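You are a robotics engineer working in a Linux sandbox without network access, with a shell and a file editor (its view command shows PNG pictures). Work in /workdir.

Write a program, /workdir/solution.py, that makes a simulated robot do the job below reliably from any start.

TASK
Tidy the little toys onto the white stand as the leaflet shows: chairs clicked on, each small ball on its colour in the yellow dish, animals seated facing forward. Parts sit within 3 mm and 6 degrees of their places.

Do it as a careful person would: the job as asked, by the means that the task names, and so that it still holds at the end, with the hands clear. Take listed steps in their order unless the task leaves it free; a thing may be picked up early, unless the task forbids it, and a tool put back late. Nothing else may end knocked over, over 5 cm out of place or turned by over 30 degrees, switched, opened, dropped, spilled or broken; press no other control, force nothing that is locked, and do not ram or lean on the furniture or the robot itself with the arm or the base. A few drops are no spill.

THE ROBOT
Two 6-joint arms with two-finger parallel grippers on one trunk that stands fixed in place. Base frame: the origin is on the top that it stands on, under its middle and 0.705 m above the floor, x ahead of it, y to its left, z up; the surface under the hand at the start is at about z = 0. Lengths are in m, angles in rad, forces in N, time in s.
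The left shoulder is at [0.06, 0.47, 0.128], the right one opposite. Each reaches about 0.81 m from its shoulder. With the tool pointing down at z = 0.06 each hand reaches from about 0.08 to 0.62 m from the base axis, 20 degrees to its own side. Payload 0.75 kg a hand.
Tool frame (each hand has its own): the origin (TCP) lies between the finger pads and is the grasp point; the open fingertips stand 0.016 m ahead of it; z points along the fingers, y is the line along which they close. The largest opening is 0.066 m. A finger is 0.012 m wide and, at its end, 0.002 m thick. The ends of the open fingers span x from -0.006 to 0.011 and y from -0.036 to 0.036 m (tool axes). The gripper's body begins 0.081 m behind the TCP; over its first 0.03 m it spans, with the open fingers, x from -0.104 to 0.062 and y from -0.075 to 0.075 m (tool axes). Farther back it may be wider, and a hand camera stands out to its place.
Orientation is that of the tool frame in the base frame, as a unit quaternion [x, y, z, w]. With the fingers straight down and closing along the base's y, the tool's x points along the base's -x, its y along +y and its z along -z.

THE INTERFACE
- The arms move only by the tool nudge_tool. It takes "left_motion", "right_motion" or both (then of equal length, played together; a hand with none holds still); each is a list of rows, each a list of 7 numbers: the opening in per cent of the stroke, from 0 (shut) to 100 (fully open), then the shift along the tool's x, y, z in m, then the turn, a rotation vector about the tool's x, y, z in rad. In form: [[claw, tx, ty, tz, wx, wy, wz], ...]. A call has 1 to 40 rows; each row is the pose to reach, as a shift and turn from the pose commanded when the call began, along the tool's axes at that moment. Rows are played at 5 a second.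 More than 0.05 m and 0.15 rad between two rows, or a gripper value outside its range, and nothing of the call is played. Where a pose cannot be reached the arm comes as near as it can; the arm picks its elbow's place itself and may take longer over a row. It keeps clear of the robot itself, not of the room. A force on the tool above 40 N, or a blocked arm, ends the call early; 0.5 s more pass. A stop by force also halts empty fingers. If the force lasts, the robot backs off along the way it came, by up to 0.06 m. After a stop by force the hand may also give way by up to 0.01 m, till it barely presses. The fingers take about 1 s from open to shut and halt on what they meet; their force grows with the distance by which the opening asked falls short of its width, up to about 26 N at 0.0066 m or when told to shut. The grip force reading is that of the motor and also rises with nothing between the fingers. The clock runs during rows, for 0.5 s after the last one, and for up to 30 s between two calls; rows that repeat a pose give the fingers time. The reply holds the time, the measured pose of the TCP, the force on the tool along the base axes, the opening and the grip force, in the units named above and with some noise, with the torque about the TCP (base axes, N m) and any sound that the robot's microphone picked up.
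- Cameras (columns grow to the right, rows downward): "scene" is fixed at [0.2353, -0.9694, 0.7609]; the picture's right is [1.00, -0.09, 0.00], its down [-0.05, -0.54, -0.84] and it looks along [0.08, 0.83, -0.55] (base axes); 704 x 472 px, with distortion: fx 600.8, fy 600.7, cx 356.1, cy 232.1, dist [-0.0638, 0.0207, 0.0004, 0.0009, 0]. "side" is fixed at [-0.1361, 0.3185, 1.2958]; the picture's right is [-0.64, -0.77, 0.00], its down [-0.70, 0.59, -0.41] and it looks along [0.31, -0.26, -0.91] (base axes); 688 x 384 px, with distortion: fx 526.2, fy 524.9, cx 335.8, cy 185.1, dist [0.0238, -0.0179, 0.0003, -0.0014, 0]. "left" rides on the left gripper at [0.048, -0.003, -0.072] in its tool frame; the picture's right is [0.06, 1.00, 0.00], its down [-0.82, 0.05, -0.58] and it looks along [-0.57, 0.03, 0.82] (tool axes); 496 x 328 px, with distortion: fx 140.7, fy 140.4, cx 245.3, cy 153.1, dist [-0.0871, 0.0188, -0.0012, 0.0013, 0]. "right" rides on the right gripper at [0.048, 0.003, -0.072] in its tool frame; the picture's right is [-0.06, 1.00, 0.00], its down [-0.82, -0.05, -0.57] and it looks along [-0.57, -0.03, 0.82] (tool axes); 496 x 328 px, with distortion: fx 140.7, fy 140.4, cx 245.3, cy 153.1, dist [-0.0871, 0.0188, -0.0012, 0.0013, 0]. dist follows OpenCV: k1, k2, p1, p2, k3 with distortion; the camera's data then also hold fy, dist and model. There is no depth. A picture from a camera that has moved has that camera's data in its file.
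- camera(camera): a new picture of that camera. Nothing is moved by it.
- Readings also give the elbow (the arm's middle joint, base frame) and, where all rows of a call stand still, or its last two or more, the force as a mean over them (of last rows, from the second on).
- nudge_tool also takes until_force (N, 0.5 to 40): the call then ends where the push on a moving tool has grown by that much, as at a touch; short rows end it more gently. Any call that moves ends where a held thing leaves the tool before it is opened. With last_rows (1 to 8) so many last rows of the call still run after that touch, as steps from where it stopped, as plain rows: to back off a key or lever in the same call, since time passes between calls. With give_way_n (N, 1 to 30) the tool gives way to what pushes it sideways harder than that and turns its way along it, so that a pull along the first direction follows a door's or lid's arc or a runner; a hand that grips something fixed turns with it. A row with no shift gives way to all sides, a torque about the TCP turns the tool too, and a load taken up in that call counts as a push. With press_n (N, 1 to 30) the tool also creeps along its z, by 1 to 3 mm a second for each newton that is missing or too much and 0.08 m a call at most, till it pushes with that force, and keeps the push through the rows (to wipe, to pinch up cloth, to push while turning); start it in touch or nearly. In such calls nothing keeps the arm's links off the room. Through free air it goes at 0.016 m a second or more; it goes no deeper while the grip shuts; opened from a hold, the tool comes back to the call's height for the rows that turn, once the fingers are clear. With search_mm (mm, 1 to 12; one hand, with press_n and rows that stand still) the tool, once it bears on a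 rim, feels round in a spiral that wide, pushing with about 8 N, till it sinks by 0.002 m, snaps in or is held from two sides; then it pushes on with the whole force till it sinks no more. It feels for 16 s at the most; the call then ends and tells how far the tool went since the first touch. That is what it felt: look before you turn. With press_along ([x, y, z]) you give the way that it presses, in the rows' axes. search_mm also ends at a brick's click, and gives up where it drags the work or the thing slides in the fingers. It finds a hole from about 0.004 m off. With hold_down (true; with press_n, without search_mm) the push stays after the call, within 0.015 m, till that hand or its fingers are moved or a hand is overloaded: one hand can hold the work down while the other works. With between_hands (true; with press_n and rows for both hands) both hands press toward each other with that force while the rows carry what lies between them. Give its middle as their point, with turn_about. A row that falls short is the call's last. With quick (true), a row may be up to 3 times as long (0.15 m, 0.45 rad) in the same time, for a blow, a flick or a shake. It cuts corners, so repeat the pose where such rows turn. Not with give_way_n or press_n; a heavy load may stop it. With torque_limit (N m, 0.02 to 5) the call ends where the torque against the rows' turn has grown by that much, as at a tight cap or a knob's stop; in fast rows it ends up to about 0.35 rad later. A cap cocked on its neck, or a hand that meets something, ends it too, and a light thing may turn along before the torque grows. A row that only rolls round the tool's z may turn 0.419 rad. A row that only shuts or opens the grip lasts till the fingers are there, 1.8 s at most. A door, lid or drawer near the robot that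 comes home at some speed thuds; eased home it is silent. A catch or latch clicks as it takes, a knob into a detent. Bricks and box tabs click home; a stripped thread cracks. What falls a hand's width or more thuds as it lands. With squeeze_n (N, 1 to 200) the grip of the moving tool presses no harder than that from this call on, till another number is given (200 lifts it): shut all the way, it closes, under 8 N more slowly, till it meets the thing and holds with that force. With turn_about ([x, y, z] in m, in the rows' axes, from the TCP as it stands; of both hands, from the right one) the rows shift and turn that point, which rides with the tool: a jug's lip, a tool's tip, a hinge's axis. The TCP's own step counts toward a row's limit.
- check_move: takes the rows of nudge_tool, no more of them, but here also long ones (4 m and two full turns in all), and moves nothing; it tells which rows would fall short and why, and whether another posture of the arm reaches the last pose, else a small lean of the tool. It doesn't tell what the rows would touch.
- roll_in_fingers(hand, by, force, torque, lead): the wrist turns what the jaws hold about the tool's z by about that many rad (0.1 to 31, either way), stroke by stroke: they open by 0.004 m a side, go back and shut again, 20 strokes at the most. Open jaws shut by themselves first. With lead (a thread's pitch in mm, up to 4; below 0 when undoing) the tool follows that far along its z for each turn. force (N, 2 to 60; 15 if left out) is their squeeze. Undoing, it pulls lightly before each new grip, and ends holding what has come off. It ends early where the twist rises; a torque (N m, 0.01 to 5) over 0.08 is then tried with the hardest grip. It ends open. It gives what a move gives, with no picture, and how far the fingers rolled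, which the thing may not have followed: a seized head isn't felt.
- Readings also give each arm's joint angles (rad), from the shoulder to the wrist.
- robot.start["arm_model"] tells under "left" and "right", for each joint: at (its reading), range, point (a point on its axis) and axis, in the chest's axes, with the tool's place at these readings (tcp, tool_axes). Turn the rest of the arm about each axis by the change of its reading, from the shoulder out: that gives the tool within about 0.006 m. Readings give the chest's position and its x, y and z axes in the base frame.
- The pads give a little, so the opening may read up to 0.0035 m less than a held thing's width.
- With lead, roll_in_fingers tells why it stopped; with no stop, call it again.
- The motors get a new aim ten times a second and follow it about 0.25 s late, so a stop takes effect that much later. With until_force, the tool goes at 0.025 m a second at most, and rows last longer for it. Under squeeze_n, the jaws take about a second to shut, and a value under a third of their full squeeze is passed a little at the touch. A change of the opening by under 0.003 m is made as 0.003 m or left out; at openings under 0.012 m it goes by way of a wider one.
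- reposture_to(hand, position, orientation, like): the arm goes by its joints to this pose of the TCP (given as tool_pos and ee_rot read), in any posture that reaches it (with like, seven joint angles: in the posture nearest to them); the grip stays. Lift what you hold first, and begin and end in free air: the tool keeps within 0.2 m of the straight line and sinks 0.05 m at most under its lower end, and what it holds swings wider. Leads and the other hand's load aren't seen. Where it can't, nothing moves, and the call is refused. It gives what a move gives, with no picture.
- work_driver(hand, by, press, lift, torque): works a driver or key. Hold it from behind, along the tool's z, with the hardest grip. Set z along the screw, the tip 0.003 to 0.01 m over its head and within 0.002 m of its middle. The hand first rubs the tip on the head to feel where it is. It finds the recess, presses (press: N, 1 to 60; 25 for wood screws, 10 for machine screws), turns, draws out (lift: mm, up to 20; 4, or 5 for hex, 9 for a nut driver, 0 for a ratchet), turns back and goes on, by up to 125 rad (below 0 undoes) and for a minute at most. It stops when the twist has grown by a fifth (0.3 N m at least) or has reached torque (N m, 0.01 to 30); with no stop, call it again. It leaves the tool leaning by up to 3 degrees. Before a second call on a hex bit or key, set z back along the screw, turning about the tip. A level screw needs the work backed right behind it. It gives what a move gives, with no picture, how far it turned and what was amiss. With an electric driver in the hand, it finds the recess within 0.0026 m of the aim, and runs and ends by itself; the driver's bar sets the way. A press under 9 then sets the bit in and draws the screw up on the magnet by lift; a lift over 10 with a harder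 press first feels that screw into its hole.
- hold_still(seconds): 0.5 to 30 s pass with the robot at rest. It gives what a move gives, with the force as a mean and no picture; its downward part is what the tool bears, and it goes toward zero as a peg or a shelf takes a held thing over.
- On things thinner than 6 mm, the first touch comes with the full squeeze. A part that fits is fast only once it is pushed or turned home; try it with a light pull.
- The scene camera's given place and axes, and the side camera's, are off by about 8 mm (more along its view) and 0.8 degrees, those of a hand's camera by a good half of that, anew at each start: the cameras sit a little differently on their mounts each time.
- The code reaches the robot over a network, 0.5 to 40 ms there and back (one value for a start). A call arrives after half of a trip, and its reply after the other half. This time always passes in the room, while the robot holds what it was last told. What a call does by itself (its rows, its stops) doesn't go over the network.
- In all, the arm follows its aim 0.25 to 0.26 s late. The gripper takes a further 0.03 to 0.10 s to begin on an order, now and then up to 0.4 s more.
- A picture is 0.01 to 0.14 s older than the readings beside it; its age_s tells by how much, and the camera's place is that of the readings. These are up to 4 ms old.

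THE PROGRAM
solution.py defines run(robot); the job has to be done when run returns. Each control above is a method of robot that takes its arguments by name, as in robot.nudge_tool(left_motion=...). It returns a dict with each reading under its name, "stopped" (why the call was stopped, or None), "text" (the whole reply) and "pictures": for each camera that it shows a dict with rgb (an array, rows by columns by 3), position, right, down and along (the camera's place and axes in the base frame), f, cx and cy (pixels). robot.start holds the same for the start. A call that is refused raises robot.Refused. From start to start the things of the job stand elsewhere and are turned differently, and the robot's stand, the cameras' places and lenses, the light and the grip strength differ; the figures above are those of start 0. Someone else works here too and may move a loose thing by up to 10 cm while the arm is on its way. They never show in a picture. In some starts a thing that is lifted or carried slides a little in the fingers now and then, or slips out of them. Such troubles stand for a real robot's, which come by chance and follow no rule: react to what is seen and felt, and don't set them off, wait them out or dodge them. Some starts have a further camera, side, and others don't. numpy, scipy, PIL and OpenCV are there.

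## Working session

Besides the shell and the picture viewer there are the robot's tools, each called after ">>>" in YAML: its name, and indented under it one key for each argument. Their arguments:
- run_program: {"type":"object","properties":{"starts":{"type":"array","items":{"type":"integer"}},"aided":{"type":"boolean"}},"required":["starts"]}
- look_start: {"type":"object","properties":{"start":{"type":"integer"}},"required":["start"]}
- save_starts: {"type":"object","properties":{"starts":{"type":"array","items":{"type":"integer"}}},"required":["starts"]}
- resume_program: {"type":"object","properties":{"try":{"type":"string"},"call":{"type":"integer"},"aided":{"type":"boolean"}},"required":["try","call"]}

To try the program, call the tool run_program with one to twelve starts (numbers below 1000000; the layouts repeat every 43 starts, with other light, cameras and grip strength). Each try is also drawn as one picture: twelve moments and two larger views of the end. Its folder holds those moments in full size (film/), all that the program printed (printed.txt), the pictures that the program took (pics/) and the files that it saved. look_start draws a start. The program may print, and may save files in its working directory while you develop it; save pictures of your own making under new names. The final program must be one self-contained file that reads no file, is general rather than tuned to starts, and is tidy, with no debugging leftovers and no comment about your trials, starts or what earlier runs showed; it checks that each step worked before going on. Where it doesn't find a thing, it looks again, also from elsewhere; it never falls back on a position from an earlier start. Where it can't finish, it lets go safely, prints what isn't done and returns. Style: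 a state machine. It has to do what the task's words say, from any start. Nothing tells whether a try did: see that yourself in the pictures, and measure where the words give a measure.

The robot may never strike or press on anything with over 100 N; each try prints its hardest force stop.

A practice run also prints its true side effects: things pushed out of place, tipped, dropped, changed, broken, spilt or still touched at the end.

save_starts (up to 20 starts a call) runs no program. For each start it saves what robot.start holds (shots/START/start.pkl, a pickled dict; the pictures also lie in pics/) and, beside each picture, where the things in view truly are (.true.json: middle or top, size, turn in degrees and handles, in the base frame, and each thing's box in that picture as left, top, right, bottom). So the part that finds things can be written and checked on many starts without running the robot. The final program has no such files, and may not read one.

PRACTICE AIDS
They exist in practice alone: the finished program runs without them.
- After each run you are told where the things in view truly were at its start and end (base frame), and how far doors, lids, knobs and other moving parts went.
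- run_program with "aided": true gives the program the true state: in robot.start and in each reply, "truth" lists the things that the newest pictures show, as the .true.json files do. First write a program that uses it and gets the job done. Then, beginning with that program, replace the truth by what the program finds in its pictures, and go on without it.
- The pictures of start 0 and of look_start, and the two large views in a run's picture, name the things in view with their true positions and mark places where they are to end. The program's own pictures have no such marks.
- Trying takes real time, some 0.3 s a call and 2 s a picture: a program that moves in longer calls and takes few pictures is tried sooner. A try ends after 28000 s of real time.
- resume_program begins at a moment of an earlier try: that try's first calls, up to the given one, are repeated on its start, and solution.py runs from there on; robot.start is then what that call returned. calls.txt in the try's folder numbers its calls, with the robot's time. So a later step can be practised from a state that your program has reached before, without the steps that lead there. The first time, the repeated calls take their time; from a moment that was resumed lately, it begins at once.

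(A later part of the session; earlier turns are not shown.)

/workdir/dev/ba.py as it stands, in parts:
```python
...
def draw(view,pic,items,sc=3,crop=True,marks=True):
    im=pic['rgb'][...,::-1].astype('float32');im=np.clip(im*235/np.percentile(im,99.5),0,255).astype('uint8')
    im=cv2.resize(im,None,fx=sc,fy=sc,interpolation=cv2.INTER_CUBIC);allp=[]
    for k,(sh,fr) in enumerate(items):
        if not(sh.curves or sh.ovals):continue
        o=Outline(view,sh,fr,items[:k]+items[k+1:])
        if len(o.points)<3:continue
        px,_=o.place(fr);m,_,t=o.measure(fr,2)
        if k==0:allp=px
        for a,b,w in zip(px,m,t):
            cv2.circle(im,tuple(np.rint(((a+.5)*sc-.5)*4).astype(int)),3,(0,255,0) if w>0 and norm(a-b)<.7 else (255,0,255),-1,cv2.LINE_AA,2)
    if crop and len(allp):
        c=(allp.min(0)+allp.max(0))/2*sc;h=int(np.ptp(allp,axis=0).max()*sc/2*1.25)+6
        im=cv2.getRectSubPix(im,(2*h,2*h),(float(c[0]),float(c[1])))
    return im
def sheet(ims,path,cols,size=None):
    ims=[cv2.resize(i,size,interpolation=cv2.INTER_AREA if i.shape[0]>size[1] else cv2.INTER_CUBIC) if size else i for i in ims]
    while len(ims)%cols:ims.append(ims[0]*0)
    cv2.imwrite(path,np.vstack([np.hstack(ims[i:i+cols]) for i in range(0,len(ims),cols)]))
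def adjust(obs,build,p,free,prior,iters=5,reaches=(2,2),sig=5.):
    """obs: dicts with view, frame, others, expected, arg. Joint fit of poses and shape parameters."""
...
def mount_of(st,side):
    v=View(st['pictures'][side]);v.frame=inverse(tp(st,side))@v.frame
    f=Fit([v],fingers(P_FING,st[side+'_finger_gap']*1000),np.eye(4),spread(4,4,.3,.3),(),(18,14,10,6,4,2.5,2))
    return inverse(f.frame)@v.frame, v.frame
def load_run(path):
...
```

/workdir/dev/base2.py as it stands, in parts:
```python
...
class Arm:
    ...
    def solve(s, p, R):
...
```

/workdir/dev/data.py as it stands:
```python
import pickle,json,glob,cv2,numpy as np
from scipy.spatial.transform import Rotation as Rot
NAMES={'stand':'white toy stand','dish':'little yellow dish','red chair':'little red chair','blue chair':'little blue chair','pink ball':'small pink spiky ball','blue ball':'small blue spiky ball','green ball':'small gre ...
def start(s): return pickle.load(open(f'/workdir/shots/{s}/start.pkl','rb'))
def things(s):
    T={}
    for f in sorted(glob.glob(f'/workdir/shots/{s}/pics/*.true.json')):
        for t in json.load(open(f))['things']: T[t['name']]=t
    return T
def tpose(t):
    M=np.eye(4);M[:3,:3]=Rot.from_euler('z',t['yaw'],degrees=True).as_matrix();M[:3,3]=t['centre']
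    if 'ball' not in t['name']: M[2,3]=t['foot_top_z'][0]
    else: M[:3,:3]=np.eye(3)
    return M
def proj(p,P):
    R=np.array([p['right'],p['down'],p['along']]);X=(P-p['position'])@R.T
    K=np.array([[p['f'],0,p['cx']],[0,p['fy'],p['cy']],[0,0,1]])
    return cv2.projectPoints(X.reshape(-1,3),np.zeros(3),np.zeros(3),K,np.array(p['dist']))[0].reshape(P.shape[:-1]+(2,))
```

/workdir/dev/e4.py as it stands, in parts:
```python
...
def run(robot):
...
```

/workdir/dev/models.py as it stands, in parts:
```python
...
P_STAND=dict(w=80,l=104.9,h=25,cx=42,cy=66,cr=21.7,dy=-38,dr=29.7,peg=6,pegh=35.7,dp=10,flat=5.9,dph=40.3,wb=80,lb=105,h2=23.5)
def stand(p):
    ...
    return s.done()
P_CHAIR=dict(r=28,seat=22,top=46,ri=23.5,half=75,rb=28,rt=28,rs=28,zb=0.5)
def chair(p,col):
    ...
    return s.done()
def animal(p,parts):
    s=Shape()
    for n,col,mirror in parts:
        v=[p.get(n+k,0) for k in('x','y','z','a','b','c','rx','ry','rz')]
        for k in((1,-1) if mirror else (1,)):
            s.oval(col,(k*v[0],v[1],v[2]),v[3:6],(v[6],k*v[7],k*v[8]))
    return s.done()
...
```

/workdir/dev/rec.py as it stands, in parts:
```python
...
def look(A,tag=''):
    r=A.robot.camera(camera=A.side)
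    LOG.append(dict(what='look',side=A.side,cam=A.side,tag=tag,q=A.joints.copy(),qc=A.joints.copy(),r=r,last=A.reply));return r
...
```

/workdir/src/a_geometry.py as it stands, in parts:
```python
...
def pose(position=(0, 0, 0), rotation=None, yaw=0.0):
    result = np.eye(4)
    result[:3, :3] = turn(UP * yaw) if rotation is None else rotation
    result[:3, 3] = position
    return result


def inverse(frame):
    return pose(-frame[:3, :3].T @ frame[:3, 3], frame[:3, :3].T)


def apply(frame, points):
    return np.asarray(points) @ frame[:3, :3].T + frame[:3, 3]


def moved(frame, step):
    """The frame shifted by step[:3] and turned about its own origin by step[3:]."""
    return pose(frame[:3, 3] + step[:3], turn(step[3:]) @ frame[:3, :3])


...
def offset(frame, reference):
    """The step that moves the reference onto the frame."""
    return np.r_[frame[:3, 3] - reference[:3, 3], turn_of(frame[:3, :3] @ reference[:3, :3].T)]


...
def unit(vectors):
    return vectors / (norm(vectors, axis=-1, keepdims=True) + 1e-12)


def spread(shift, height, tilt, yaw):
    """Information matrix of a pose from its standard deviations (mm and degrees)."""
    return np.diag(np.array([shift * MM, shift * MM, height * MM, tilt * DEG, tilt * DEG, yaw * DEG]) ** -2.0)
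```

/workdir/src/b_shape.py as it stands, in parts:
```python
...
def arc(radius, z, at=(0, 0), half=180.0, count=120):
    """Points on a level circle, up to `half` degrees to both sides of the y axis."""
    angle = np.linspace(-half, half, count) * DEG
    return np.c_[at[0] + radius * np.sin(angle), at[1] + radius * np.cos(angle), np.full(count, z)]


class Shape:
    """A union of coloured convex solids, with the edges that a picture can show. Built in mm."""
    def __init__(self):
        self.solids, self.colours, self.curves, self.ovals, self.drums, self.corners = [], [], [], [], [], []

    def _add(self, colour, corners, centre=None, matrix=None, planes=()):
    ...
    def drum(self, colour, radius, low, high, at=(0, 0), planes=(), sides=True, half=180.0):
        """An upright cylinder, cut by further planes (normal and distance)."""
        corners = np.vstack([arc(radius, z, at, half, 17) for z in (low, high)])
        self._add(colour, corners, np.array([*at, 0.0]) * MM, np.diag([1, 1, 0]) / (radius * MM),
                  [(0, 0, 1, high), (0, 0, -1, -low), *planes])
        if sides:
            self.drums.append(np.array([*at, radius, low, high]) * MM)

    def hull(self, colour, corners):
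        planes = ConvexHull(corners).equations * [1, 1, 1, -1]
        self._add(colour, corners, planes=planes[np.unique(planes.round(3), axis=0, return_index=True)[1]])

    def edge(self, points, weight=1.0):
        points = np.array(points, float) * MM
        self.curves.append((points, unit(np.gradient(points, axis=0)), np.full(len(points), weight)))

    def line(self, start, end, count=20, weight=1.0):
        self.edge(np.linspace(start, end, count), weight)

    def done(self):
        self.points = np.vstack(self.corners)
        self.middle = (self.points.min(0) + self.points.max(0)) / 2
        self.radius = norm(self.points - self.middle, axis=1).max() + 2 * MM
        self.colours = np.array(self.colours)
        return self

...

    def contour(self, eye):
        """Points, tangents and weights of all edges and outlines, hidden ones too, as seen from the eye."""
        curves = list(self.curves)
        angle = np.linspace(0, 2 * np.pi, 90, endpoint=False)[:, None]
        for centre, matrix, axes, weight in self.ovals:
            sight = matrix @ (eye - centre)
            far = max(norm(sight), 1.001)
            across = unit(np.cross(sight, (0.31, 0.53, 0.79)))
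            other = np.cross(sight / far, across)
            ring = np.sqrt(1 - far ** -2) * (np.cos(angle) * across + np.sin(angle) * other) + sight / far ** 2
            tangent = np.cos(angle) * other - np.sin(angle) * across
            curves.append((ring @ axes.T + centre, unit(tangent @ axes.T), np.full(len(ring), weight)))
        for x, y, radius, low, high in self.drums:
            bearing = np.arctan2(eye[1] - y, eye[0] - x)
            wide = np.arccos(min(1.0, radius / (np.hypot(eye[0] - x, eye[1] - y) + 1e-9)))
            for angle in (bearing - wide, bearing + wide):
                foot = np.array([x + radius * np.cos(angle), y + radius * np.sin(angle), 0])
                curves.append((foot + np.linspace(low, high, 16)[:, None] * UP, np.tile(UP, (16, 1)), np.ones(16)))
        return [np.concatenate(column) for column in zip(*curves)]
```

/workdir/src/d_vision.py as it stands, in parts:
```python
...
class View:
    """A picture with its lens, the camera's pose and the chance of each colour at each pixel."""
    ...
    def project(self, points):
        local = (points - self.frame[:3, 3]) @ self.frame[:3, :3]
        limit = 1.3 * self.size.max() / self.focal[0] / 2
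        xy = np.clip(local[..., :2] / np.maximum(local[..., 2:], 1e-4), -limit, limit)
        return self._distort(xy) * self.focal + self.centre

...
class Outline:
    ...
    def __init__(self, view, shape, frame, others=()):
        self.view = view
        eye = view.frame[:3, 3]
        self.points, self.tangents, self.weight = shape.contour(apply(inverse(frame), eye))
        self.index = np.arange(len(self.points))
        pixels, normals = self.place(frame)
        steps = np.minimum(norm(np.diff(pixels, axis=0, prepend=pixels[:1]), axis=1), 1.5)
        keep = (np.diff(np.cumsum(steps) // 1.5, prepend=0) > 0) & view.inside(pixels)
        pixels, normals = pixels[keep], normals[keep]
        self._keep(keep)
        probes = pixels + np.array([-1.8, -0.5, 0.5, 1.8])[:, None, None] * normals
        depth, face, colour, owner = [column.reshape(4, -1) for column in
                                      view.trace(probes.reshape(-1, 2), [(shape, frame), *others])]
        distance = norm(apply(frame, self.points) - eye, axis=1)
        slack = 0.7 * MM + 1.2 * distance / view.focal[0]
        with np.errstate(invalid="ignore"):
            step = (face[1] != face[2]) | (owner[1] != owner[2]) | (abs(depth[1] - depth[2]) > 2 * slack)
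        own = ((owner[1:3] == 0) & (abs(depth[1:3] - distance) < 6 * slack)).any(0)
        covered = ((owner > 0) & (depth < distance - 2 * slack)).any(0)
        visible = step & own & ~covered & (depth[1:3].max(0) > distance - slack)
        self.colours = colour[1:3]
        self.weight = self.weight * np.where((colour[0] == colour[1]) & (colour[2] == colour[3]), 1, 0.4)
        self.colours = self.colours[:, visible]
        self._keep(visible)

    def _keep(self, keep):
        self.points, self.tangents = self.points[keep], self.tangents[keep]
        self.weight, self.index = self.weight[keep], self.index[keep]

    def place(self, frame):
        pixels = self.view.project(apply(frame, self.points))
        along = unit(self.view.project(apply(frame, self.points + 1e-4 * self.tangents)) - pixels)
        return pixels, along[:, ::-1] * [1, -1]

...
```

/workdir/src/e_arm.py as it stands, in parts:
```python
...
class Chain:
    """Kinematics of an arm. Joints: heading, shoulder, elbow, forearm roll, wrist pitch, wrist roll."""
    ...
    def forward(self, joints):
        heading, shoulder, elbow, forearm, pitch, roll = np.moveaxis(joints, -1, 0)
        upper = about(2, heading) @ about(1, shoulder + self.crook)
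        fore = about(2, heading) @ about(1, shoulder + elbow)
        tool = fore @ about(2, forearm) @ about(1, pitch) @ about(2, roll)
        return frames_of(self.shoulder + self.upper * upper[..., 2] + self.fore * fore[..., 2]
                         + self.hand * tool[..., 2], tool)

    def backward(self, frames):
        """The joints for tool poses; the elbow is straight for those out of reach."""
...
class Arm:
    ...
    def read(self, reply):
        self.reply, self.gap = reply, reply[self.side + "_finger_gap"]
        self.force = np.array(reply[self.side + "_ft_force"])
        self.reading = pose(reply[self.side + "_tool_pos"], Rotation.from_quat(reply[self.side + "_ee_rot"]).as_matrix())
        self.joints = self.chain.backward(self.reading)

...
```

>>> run_program:
  starts: [3,11]
  aided: true

```text
start 3: the program ran to its end; ended at 411 s after 178 calls; force stops 0; side effects: none; picture: runs/010_start3/film.png
truly, at the start (base frame, m): white toy stand middle [0.345, 0.122, 0.022], turned 89.0 degrees; little yellow dish middle [0.267, 0.409, 0.017], turned -66.0 degrees; small pink spiky ball middle [0.241, -0.164, 0.029], turned 162.0 degrees; small blue spiky ball middle [0.463, -0.132, 0.029], turned -164.0 degrees; small green spiky ball middle [0.306, -0.087, 0.029], turned -82.0 degrees; little brown bear middle [0.197, -0.013, 0.037], turned -127.0 degrees; little white rabbit middle [0.493, 0.023, 0.047], turned -86.0 degrees; little red chair middle [0.26, 0.265, 0.028], turned 105.0 degrees; little blue chair middle [0.166, 0.176, 0.023], turned -6.0 degrees; tray of little toys middle [0.35, -0.122, 0.007], turned -90.0 degrees; green stacking ring middle [0.365, -0.265, 0.009], turned -90.0 degrees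; yellow stacking ring middle [0.5, -0.275, 0.061], turned -90.0 degrees; orange stacking ring middle [0.5, -0.275, 0.043], turned -90.0 degrees; red stacking ring middle [0.5, -0.275, 0.025], turned -90.0 degrees; tray of little chairs middle [0.266, 0.359, 0.007], turned -91.0 degrees; blue stacking ring middle [0.285, -0.32, 0.009], turned -90.0 degrees
truly, at the end (base frame, m): white toy stand middle [0.345, 0.122, 0.022], turned 89.0 degrees; little yellow dish middle [0.267, 0.409, 0.017], turned -66.0 degrees; small pink spiky ball middle [0.241, -0.164, 0.029], turned 162.0 degrees; small blue spiky ball middle [0.463, -0.132, 0.029], turned -164.0 degrees; small green spiky ball middle [0.306, -0.087, 0.029], turned -82.0 degrees; little brown bear middle [0.197, -0.013, 0.037], turned -127.0 degrees; little white rabbit middle [0.493, 0.023, 0.047], turned -86.0 degrees; little red chair middle [0.26, 0.265, 0.028], turned 105.0 degrees; little blue chair middle [0.166, 0.176, 0.023], turned -6.0 degrees; tray of little toys middle [0.35, -0.122, 0.007], turned -90.0 degrees; blue cylinder block middle [0.308, -0.443, 0.019], turned -73.0 degrees; red cube block middle [0.33, -0.39, 0.016], turned -90.0 degrees; yellow triangle block middle [0.335, -0.493, 0.019], turned -56.0 degrees; blue stacking ring middle [0.285, -0.32, 0.009], turned -90.0 degrees; green hexagon block middle [0.308, -0.549, 0.019], turned -39.0 degrees; shape sorter lid middle [0.463, -0.465, 0.089], turned to -0.0 degrees (shut 0.0, open 115.0)
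truly, parts that move: shape sorter lid turns from 0 (shut) to 115 (open) degrees: -0 at the start, -0 to -0 on the way, -0 at the end; left birch drawer slides from 0 (shut) to 304 (open) mm: 0 at the start, 0 to 0 on the way, 0 at the end; top grey drawer slides from 0 (shut) to 296 (open) mm: 0 at the start, 0 to 0 on the way, 0 at the end

start 11: the program ran to its end; ended at 370 s after 168 calls; force stops 0; side effects: none; picture: runs/010_start11/film.png
truly, at the start (base frame, m): white toy stand middle [0.375, 0.059, 0.022], turned -95.0 degrees; little yellow dish middle [0.28, 0.375, 0.017], turned -65.0 degrees; small pink spiky ball middle [0.213, -0.204, 0.029], turned 51.0 degrees; small blue spiky ball middle [0.45, -0.129, 0.029], turned -51.0 degrees; small green spiky ball middle [0.35, -0.142, 0.03], turned -90.0 degrees; little brown bear middle [0.405, -0.203, 0.042], turned -75.0 degrees; little white rabbit middle [0.212, -0.041, 0.047], turned 166.0 degrees; little red chair middle [0.209, 0.146, 0.023], turned 165.0 degrees; little blue chair middle [0.236, 0.245, 0.028], turned -110.0 degrees; tray of little toys middle [0.35, -0.172, 0.007], turned -90.0 degrees; green stacking ring middle [0.365, -0.315, 0.009], turned -90.0 degrees; yellow stacking ring middle [0.5, -0.325, 0.061], turned -90.0 degrees; orange stacking ring middle [0.5, -0.325, 0.043], turned -90.0 degrees; blue stacking ring middle [0.285, -0.37, 0.009], turned -90.0 degrees; red stacking ring middle [0.5, -0.325, 0.025], turned -90.0 degrees; toy corner leaflet middle [0.624, -0.03, 0.133], turned -90.0 degrees
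truly, at the end (base frame, m): white toy stand middle [0.375, 0.059, 0.022], turned -95.0 degrees; little yellow dish middle [0.28, 0.375, 0.017], turned -65.0 degrees; small pink spiky ball middle [0.213, -0.204, 0.029], turned 51.0 degrees; small blue spiky ball middle [0.45, -0.129, 0.029], turned -51.0 degrees; small green spiky ball middle [0.35, -0.142, 0.03], turned -90.0 degrees; little brown bear middle [0.405, -0.203, 0.042], turned -75.0 degrees; little white rabbit middle [0.212, -0.041, 0.047], turned 166.0 degrees; little red chair middle [0.209, 0.146, 0.023], turned 165.0 degrees; little blue chair middle [0.236, 0.245, 0.028], turned -110.0 degrees; blue stacking ring middle [0.285, -0.37, 0.009], turned -90.0 degrees; blue cylinder block middle [0.308, -0.493, 0.019], turned -73.0 degrees; red cube block middle [0.33, -0.44, 0.016], turned -90.0 degrees; tray of little toys middle [0.35, -0.172, 0.007], turned -90.0 degrees; yellow triangle block middle [0.335, -0.543, 0.019], turned -56.0 degrees; tray of little chairs middle [0.28, 0.325, 0.007], turned -90.0 degrees; green stacking ring middle [0.365, -0.315, 0.009], turned -90.0 degrees
truly, parts that move: shape sorter lid turns from 0 (shut) to 115 (open) degrees: -0 at the start, -0 to -0 on the way, -0 at the end; left birch drawer slides from 0 (shut) to 304 (open) mm: 0 at the start, 0 to 0 on the way, 0 at the end; top grey drawer slides from 0 (shut) to 296 (open) mm: 0 at the start, 0 to 0 on the way, 0 at the end
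```

```bash
cd /workdir; cat runs/010_*/notes.txt
```

```text
white toy stand 0 4
white toy stand 25 2
little white rabbit 0 8
little white rabbit 20 5
little white rabbit 45 4
little red chair 0 5
little red chair 40 6
little yellow dish 0 4
little yellow dish 35 4
settle True 3 [ 0.1  3.2  3.9 -0.7  0.7 -0.3] [ 0.3 -0.4 -0.9  0.1  0.1  0.1] [ 0.1 -8.2 -3.8 -3.5  0.9  1.7]
   down [-0.8  0.5 -0.2  0.1  0.1  0.1]
   down [-0.4 -0.3 -1.4  0.1  0.2 -0.4]
settle True 1 [-0.6  1.4  0.6  0.2  0.2  0.2] [-0.4 -0.1  0.3 -0.2  0.1  0.3] [ 0.7 -7.7  1.4 -7.2  0.2  1.8]
   down [ 0.7 -0.5  1.2 -0.  -0.  -0.1]
   down [ 0.9 -0.1 -1.8  0.1 -0.1 -0.1]
settle True 5 [ 1.5 -0.7  0.3 -0.2 -0.1 -0.1] [-0.1 -0.5 -0.  -0.1  0.3 -0.1] [ 2.7 -7.2 -0.3 -6.4  0.6  5. ]
   down [-0.3 -1.   1.  -0.2 -0.1 -0.1]
   down [-0.8 -0.6  0.6 -0.3  0.   0.1]
settle False 8 [-0.2  2.1 -1.7  0.3  0.1 -0.1] [-0.1 -1.3  1.1 -0.9  0.3  0. ] [ 1.7 -5.5 -0.8 -7.1 -0.4  5.3]
   down [-0.6 -2.1  0.9 -0.1 -0.1  0.1]
   down [ 0.5  0.5  1.4 -0.2  0.1  0.1]
settle True 3 [-1.1  1.9 -0.3  0.   0.1 -0.3] [-0.1  0.1 -0.4 -0.1 -0.7 -0.3] [ 4.3 -9.6  5.  -9.5 -3.3  6.4]
   down [-1.2 -0.8 -0.4 -0.  -0.1 -0.3]
   down [ 0.6 -0.3  1.2 -0.  -0.1  0.2]
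settle True 3 [-0.4  0.9 -0.5  0.3  0.2 -0. ] [-0.3  0.3 -0.  -0.2 -0.3 -0. ] [ 1.4 -7.  -0.9 -5.5 -2.2  2.7]
   down [-0.7  0.4 -1.   0.2  0.   0.1]
   down [-0.1 -0.6  0.4  0.1  0.  -0.3]
settle True 6 [-0.6  1.5 -1.  -0.  -0.   0.2] [-0.2  0.2  1.  -1.  -0.6 -0.1] [-0.  -7.8 -0.5 -4.5 -4.  -1.7]
   down [ 0.   0.9  0.5  0.1  0.1 -0.1]
   down [ 0.6 -0.9 -0.1 -0.  -0.  -0.1]
settle True 3 [ 2.3 -1.4  1.2  0.   0.2  0. ] [ 0.1 -0.3 -0.5  0.8  0.6  0.1] [ 3.4 -4.1 -4.  -4.5  2.2  6.9]
   down [-1.6  0.3 -0.1 -0.1 -0.1  0. ]
   down [-1.5  0.1  0.5  0.   0.1  0. ]
white toy stand 0 4
white toy stand 25 4
little brown bear 0 8
little brown bear 20 7
little brown bear 45 4
little blue chair 0 6
little blue chair 40 6
little yellow dish 0 4
little yellow dish 35 4
settle True 3 [-1.1  0.9  3.  -0.4  0.6 -0.2] [ 0.2 -0.4 -0.2 -0.5  0.4 -0.2] [-1.1 -4.9 -2.8 -1.8 -2.8 -2.5]
   down [ 0.8  1.   1.8 -0.2 -0.  -0.1]
   down [-1.1  0.4 -1.2  0.2  0.1 -0.1]
settle True 3 [-1.6 -0.8 -1.3  0.2  0.2 -0.1] [-0.2  0.  -0.6  0.4 -0.5 -0.2] [ 2.5 -6.8 -1.5 -2.5  0.7  1.6]
   down [-1.  -2.1 -0.4 -0.1 -0.  -0.2]
   down [-0.6  0.2  0.8 -0.3 -0.2 -0.1]
settle False 8 [-0.2  1.   2.8  0.1 -0.1  0.1] [ 0.4 -0.6  0.4 -0.   0.7 -0. ] [ -1.  -13.1   0.9  -4.3  -1.7  -1.1]
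   down [-0.   0.6 -2.4  0.3 -0.  -0.1]
   down [-0.6  0.3 -0.5  0.2  0.1 -0. ]
settle True 2 [-0.6  0.3 -2.   0.4  0.4  0. ] [-0.1 -0.1 -0.5  0.   0.1  0. ] [ -0.7  -1.1 -10.5  -4.2   3.9   0.6]
   down [-1.3  1.9  1.1 -0.2  0.2  0. ]
   down [ 0.3  1.5 -1.1  0.2 -0.1 -0.1]
settle True 3 [-0.7  0.5  0.3 -0.4 -0.1 -0. ] [-0.2 -0.1  0.2 -0.5 -0.2 -0. ] [  0.6 -14.6   6.5  -3.7  -3.    3.8]
   down [ 0.2 -1.   0.6 -0.  -0.   0.1]
   down [-0.1 -0.8 -2.4  0.   0.1  0.1]
settle True 2 [-1.4  0.1 -2.2  0.3  0.3 -0.2] [ 0.2 -0.   0.5  0.1 -0.2 -0.3] [ -0.9 -11.5   7.4  -1.3  -4.3   0.3]
   down [ 0.5 -1.2  0.1  0.1  0.1 -0. ]
   down [ 0.5  0.5  0.5 -0.2 -0.1 -0. ]
settle True 1 [-0.2 -1.1  0.6 -0.2 -0.1  0.2] [ 0.1  0.2  0.7  0.2 -0.2  0.1] [ -2.9 -10.6   2.5  -2.   -4.6  -1.1]
   down [ 0.4  0.4 -0.9  0.3  0.3  0.1]
   down [ 1.5 -0.8 -0.6 -0.  -0.2  0.1]
settle False 8 [-0.9  1.7 -0.5  0.1  0.1 -0.1] [ 0.5  0.9  0.7 -0.7  0.5 -0.1] [-3.2 -8.9 -0.4 -0.1 -4.6 -0.9]
   down [ 0.2  1.4 -1.5  0.1  0.1  0.1]
   down [ 0.1 -0.2  1.6 -0.1  0.   0. ]
```

```bash
cd /workdir; cat > dev/calib.py <<'EOF'
from ba import *
from scipy.optimize import least_squares
import os
STAND=stand(P_STAND)
def calibrated(run):
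    """Looks of a run with camera poses in the frame in which the stand is at its true place."""
    O=load_run(run);st=O[0]['start']
    for side in {o['side'] for o in O}:
        C=Chain(st,side);S=[o for o in O if o['side']==side];obs=[];given=mount_of(st,side)[1]
        for o in S:o['q']=C.backward(View(o['pic']).frame@inverse(given))
        cache=run+'/cal_%s.pkl'%side
        cam=lambda z,o:moved(np.eye(4),z[6:12])@C.forward(o['q']+z[:6])@moved(np.eye(4),z[12:18])@o['mount']
        if os.path.exists(cache):z=pickle.load(open(cache,'rb'))
        else:
          z=np.zeros(18)
          for rnd in range(2):
            obs=[]
            for o in S:
                t=o['truth'].get('white toy stand')
                if not t or (rnd==0 and 'stand' not in o['tag']):continue
                M=data.tpose(t);best=None;o['view'].frame=cam(z,o);T=o['view'].frame@inverse(o['mount']);hand=[(o['hand'][0],T)]
                for yaw in((-8,-4,0,4,8) if rnd==0 else (0,)):
                    f=Fit([o['view']],STAND,T@pose(yaw=yaw*DEG)@inverse(T)@M,spread(10,10,2,4),hand,(14,10,7,5,3,2) if rnd==0 else (4,2.5,2))
                    if best is None or f.count>best.count:best=f
                if best.support>.45 and best.count>80:
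                    W=np.linalg.inv(np.linalg.cholesky(np.linalg.inv(best.information+spread(30,30,10,10))*.3+np.diag((np.array([.15,.15,.15,.07,.07,.07])*U)**2)))
                    obs.append((o,M,inverse(o['view'].frame)@best.frame,W))
            sig=np.r_[np.array([.5,.5,.5,5,5,5])*DEG,np.array([5,5,5,.3,.3,1])*U,np.array([.6,.6,.6,.2,.2,.2])*U]
            res=lambda x:np.r_[np.concatenate([W@offset(cam(x*sig,o)@seen,M) for o,M,seen,W in obs]),x]
            s=least_squares(res,z/sig,loss='soft_l1');z=s.x*sig
          print(run,side,len(obs),'cost/obs %.1f'%(s.cost/len(obs)),'off',(z[:6]/DEG).round(2),'base',z[6:12]/U,'mount',(z[12:]/U).round(2).tolist())
          pickle.dump(z,open(cache,'wb'))
        for o in S:
            o['view'].frame=cam(z,o);o['tool']=o['view'].frame@inverse(o['mount']);o['hand']=(o['hand'][0],o['tool'])
    return O
def crop(o,name,size=300,r=.045):
    c=np.array(o['truth'][name]['centre']);v=o['view'];p=v.project(c[None])[0];h=r/norm(c-v.frame[:3,3])*v.focal[0]*1.15
    im=o['pic']['rgb'][...,::-1].astype('float32');im=np.clip(im*235/np.percentile(im,99.5),0,255).astype('uint8');k=size/2/h
    return cv2.warpAffine(im,np.array([[k,0,size/2-k*p[0]],[0,k,size/2-k*p[1]]]),(size,size),flags=cv2.INTER_CUBIC)
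EOF
cat > t.py <<'EOF'
import sys;sys.path.insert(0,'/workdir/dev')
from calib import *
O=calibrated('runs/010_start3')+calibrated('runs/010_start11')
sheet([crop(o,o['tag'],260,.04) for o in O if 'chair' in o['tag']][::2][:12]+[crop(o,o['tag'],260,.065) for o in O if 'dish' in o['tag']][1::3][:6],'v/a.png',6)
sheet([crop(o,o['tag'],250,.05) for o in O if 'bear' in o['tag']][1::2]+[crop(o,o['tag'],250,.055) for o in O if 'rabbit' in o['tag']][0::2],'v/b.png',6)
EOF
python t.py
```

```text
runs/010_start3 left 28 cost/obs 3.5 off [-0.1 -0.  -0.2  0.2  0.2 -4.5] base [-1.1  0.1 -3.4  0.1 -0.   0. ] mount [-1.44, -0.17, -0.54, 0.18, 0.2, -0.01]
runs/010_start11 left 27 cost/obs 3.2 off [ 0.2 -0.6 -0.  -1.2  0.7  3.8] base [ 1.8  1.9 -1.8  0.2  0.4  0.3] mount [0.21, -1.56, 0.21, 0.24, -0.21, 0.0]
```

View /workdir/v/a.png

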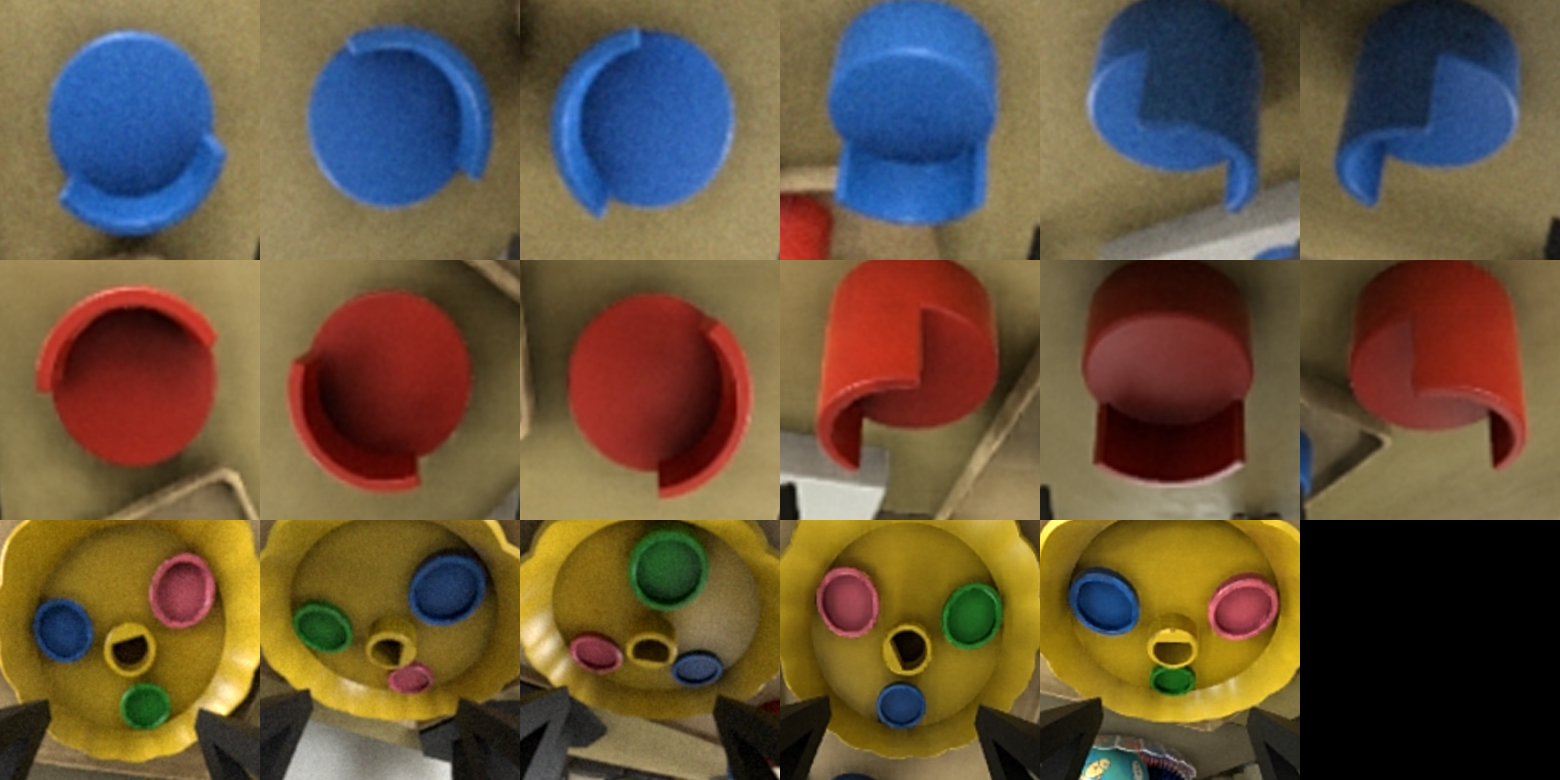

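View /workdir/v/b.png

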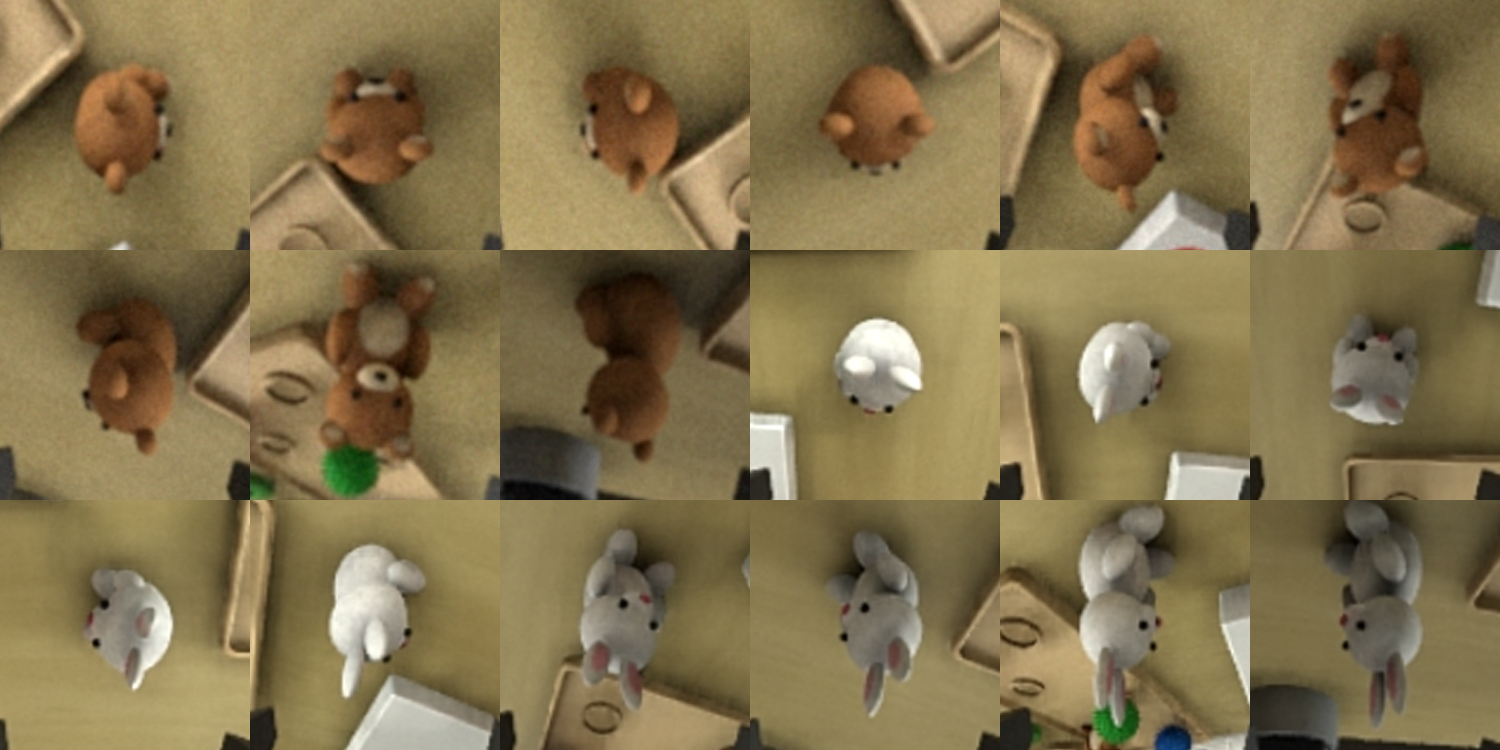

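```bash
cd /workdir; cat >> dev/calib.py <<'EOF'
def share(obs,upright=True):
    """Sets each look's expected pose to the weighted mean of its run."""
    for key in {(o['run'],o['name']) for o in obs}:
        S=[o for o in obs if (o['run'],o['name'])==key];ref=S[0]['expected'];H=spread(20,1,.3,20);g=-H@offset(ref,S[0]['true'])
        for o in S:
            if o['fit'].support<.45:continue
            I=o['fit'].information;P=o['prior'];C=np.linalg.inv(I+P)
            W=P-P@C@P;g+=P@offset(o['frame'],ref);H=H+W
        ref=moved(ref,np.linalg.solve(H,g))
        for o in S:o['expected']=ref
        print('   ',key[0][-7:],key[1],'mean-true',offset(ref,S[0]['true'])/U,'own',ref[:3,:3].T@offset(ref,S[0]['true'])[:3]*1e3)
def select(O,word,far=.2):
    out=[]
    for o in O:
        for n,t in o['truth'].items():
            if word in n and 'tray' not in n and norm(t['centre']-o['view'].frame[:3,3])<far and word in o['tag'] and n==o['tag']:
                M=data.tpose(t);out.append(dict(o,name=n,true=M,frame=M,expected=M,others=[o['hand']],prior=spread(.4,.4,.25,.25)))
    return out
EOF
cat > m_chair.py <<'EOF'
import sys;sys.path.insert(0,'/workdir/dev')
from calib import *
O=calibrated('runs/010_start3')+calibrated('runs/010_start11')
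obs=select(O,'chair')
for o in obs:o['arg']=o['name'].split()[1]
p=dict(P_CHAIR,seat=24,half=72,rs=27.5,rt=27.5)
for k in range(3):
    p=adjust(obs,chair,p,['r','seat','top','ri','half','rb','rt','rs','zb'],None,2,(5,3,2) if k==0 else (2,2),3);share(obs)
print({k:round(v,2) for k,v in p.items()})
ims=[draw(o['view'],o['pic'],[(chair(p,o['arg']),o['frame']),o['hand']],5) for o in obs[1::2][:12]]
sheet(ims,'v/a.png',6,(290,290))
EOF
python m_chair.py
```

```text
0 15 of 23 [57.1 38.7] step 1.73
1 19 of 23 [70.7 33.3] step 0.83
r=27.80(0.06), seat=23.01(1.56), top=44.39(0.21), ri=24.29(0.10), half=69.11(0.21), rb=27.86(0.13), rt=26.77(0.91), rs=26.84(0.84), zb=-0.69(0.99)
    _start3 little blue chair mean-true [ 0.1  0.2  0.2 -0.1 -0.   0. ] own [0.1 0.2 0.2]
    start11 little red chair mean-true [-1.1 -0.3 -0.6 -0.  -0.   0.5] own [ 1.   0.6 -0.6]
0 23 of 23 [73.5 29.5] step 0.81
1 22 of 23 [68.3 29.3] step 0.40
r=27.68(0.05), seat=22.80(0.78), top=44.36(0.19), ri=23.92(0.09), half=69.13(0.19), rb=27.69(0.11), rt=26.24(1.75), rs=26.90(0.52), zb=-1.16(0.57)
    _start3 little blue chair mean-true [ 0.1  0.2  0.4 -0.2 -0.   0. ] own [0.1 0.2 0.4]
    start11 little red chair mean-true [-1.3 -0.4 -0.7 -0.2  0.   0.3] own [ 1.1  0.7 -0.7]
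0 21 of 23 [70.5 28.2] step 1.21
1 21 of 23 [78.2 27.6] step 0.39
r=27.70(0.05), seat=21.73(1.65), top=44.36(0.19), ri=23.87(0.09), half=68.99(0.18), rb=27.65(0.11), rt=26.62(1.06), rs=26.76(1.34), zb=-1.31(0.59)
    _start3 little blue chair mean-true [ 0.1  0.2  0.3 -0.2 -0.  -0.1] own [0.1 0.2 0.3]
    start11 little red chair mean-true [-1.3 -0.4 -0.7 -0.1  0.   0.2] own [ 1.2  0.8 -0.7]
{'r': 27.7, 'seat': 21.73, 'top': 44.36, 'ri': 23.87, 'half': 68.99, 'rb': 27.65, 'rt': 26.62, 'rs': 26.76, 'zb': -1.31}
```

View /workdir/v/a.png

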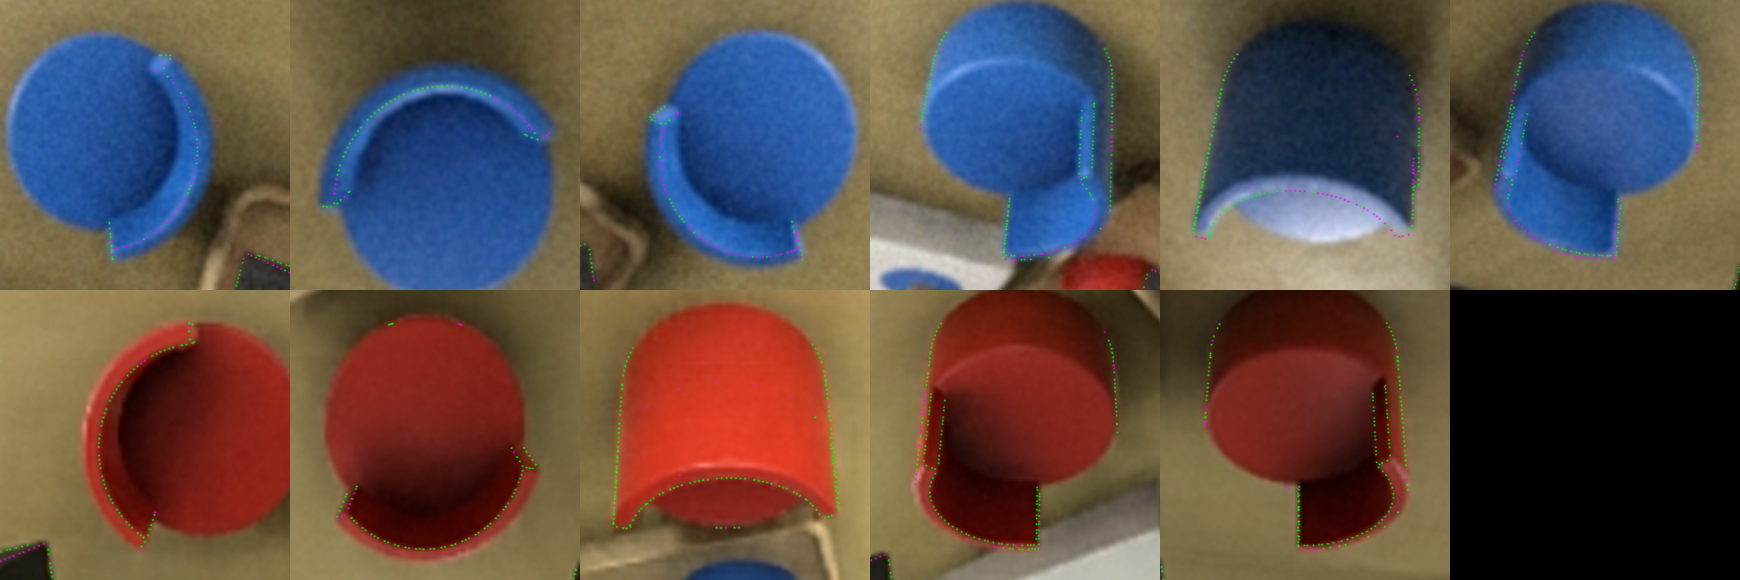

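```bash
cd /workdir; python - <<'EOF'
s=open('src/b_shape.py').read()
s=s.replace('''    def edge(self, points, weight=1.0):
        points = np.array(points, float) * MM
        self.curves.append((points, unit(np.gradient(points, axis=0)), np.full(len(points), weight)))
''','''    def edge(self, points, weight=1.0):
        points = np.array(points, float) * MM
        self.curves.append((points, unit(np.gradient(points, axis=0)), np.full(len(points), weight), points))

    def rim(self, points, outward, upward, at=(0, 0)):
        """A round edge, bevelled by the given radius; its signs tell which way its two faces look."""
        self.edge(points)
        self.rims.append((self.curves.pop(), outward * MM * unit((points - (*at, 0)) * [1, 1, 0]), upward * MM * UP))
''')
s=s.replace('''        self.solids, self.colours, self.curves, self.ovals, self.drums, self.corners = [], [], [], [], [], []
''','''        self.solids, self.colours, self.corners = [], [], []
        self.curves, self.rims, self.ovals, self.drums = [], [], [], []
''')
a=s.index("    def contour(self")
s=s[:a]+'''    def contour(self, eye):
        """All edges and outlines as seen from the eye: points, tangents, weights, and points without bevels."""
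        curves = list(self.curves)
        for (points, tangents, weights, _), outward, upward in self.rims:
            across = unit(np.cross(tangents, points - eye))
            first, second = (across * outward).sum(1), across @ upward
            inset = (first * second > 0) * (first + second - np.sign(first) * np.hypot(first, second))
            curves.append((points - inset[:, None] * across, tangents, np.where(first * second > 0, 1, 0.3), points))
        angle = np.linspace(0, 2 * np.pi, 90, endpoint=False)[:, None]
        for centre, matrix, axes, weight in self.ovals:
            sight = matrix @ (eye - centre)
            far = max(norm(sight), 1.001)
            across = unit(np.cross(sight, (0.31, 0.53, 0.79)))
            other = np.cross(sight / far, across)
            ring = np.sqrt(1 - far ** -2) * (np.cos(angle) * across + np.sin(angle) * other) + sight / far ** 2
            ring, tangent = ring @ axes.T + centre, np.cos(angle) * other - np.sin(angle) * across
            curves.append((ring, unit(tangent @ axes.T), np.full(len(ring), weight), ring))
        for x, y, radius, low, high in self.drums:
            bearing = np.arctan2(eye[1] - y, eye[0] - x)
            wide = np.arccos(min(1.0, radius / (np.hypot(eye[0] - x, eye[1] - y) + 1e-9)))
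            for angle in (bearing - wide, bearing + wide):
                side = np.linspace(low, high, 16)[:, None] * UP + (x + radius * np.cos(angle), y + radius * np.sin(angle), 0)
                curves.append((side, np.tile(UP, (16, 1)), np.ones(16), side))
        return [np.concatenate(column) for column in zip(*curves)]
'''
open('src/b_shape.py','w').write(s)
s=open('src/d_vision.py').read()
s=s.replace("self.points, self.tangents, self.weight = shape.contour(apply(inverse(frame), eye))","bevelled, self.tangents, self.weight, self.points = shape.contour(apply(inverse(frame), eye))")
s=s.replace("""        self._keep(visible)
""","""        self._keep(visible)
        self.points = bevelled[self.index]
""")
open('src/d_vision.py','w').write(s)
s=open('dev/models.py').read()
a=s.index("P_CHAIR=");b=s.index("def animal")
s=s[:a]+'''P_CHAIR=dict(r=27.9,seat=22,top=45.5,ri=24,half=70,bb=1,bs=1.5,bt=1.8,zb=0)
def chair(p,col):
    s=Shape();g=type('P',(),p)
    s.drum(col,g.r,g.zb,g.seat)
    cuts=np.linspace(-g.half,g.half,11)*DEG
    for a,b in zip(cuts,cuts[1:]):
        m=(a+b)/2
        s.drum(col,g.r,g.seat,g.top,planes=[(-np.sin(m),-np.cos(m),0,-g.ri*.997),(-np.cos(a-.002),np.sin(a-.002),0,0),(np.cos(b+.002),-np.sin(b+.002),0,0)],sides=a==cuts[0],half=g.half)
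    s.rim(arc(g.r,g.zb,count=170),g.bb,-g.bb);s.rim(arc(g.r,g.seat,half=178-g.half)*[1,-1,1],g.bs,g.bs)
    s.rim(arc(g.r,g.top,half=g.half-2,count=80),g.bt,g.bt);s.rim(arc(g.ri,g.top,half=g.half-2,count=70),-g.bt,g.bt)
    for k in(-1,1):
        d=np.array([k*np.sin(g.half*DEG),np.cos(g.half*DEG)])
        for r in(g.ri,g.r): s.line((*(d*r),g.seat+1),(*(d*r),g.top-2))
        s.line((*(d*(g.ri+1)),g.top),(*(d*(g.r-1)),g.top),3)
    return s.done()
P_DISH=dict(floor=4,rf=51,rim=65,wave=2,wz=0,top=23.5,sr=33,so=14,si=11,sz=8,hub=13,hubz=20,hole=10.5,flat=6.4,phase=0,n=16,rb=52,bs=1,bh=.5,zb=0)
def dish(p):
    s=Shape();g=type('P',(),p)
    s.drum('yellow',g.rb,0,g.floor,sides=False)
    a=np.linspace(-np.pi,np.pi,289);w=abs(np.cos(g.n/2*a+g.phase*DEG))
    r=g.rim+g.wave*w;rim=np.c_[r*np.sin(a),r*np.cos(a),g.top+g.wz*w]
    s.edge(rim)
    N=int(g.n)
    for k in range(N):
        b=(k+np.linspace(-.5,.5,5))*2*np.pi/N-2*g.phase*DEG/N;w=abs(np.cos(g.n/2*b+g.phase*DEG));d=np.c_[np.sin(b),np.cos(b)]
        top=np.c_[d*(g.rim+g.wave*w)[:,None],g.top+g.wz*w]
        s.hull('yellow',np.vstack([top,np.c_[d*g.rb,0*w][[0,4]],np.c_[d*(g.rf-2),0*w+g.floor][[0,4]]]))
    for col,b in(('green',0),('blue',120),('pink',-120)):
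        at=g.sr*np.array([np.sin(b*DEG),np.cos(b*DEG)])
        s.drum(col,g.so,g.floor,g.sz,at,sides=False);s.rim(arc(g.so,g.sz,at,count=100),g.bs,g.bs,at);s.edge(arc(g.so,g.floor,at,count=100))
    s.drum('yellow',g.hub,g.floor,g.hubz);s.edge(arc(g.hub,g.hubz,count=70),.6)
    s.drum('any',g.hole,g.hubz-1,g.hubz+.05,planes=[(0,-1,0,g.flat)],sides=False)
    s.edge(arc(g.hole,g.hubz,half=122,count=50),.6);s.line((-7,-g.flat,g.hubz),(7,-g.flat,g.hubz),12,.6)
    return s.done()
'''+s[b:]
open('dev/models.py','w').write(s)
s=open('dev/ba.py').read().replace("if not(sh.curves or sh.ovals)","if not(sh.curves or sh.ovals or sh.rims)");open('dev/ba.py','w').write(s)
s=open('m_chair.py').read().replace("p=dict(P_CHAIR,seat=24,half=72,rs=27.5,rt=27.5)","p=dict(P_CHAIR)").replace("'rb','rt','rs','zb'","'bb','bt','bs'");open('m_chair.py','w').write(s)
EOF
python m_chair.py | tail -n 5
cat > t.py <<'EOF'
import sys;sys.path.insert(0,'/workdir/dev')
from calib import *
from plot import *
O=calibrated('runs/010_start3')+calibrated('runs/010_start11');obs=select(O,'dish')
ims=[]
for o in obs[0:4:2]+obs[8:12:2]:
    g=np.mgrid[-80:80:.4,-80:80:.4];P=np.stack([g[1],-g[0],0*g[0]+23.5],-1)*MM
    px=o['view'].project(apply(o['true'],P)).astype('float32');ims.append(cv2.remap(o['pic']['rgb'][...,::-1].copy(),px,None,cv2.INTER_CUBIC))
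cv2.imwrite('v/b.png',np.hstack(ims))
EOF
python t.py
```

```text
1 23 of 23 [92.2 20.8] step 0.04
r=27.77(0.04), seat=19.47(0.31), top=43.53(0.22), ri=23.73(0.10), half=68.82(0.16), bb=-1.92(0.25), bt=0.60(0.35), bs=1.47(0.50)
    _start3 little blue chair mean-true [ 0.1  0.1  0.2 -0.1  0.   0. ] own [0.1 0.1 0.2]
    start11 little red chair mean-true [-1.3 -0.3  0.2 -0.   0.   0.1] own [1.2 0.6 0.2]
{'r': 27.77, 'seat': 19.47, 'top': 43.53, 'ri': 23.73, 'half': 68.82, 'bb': -1.92, 'bs': 1.47, 'bt': 0.6, 'zb': 0}
```

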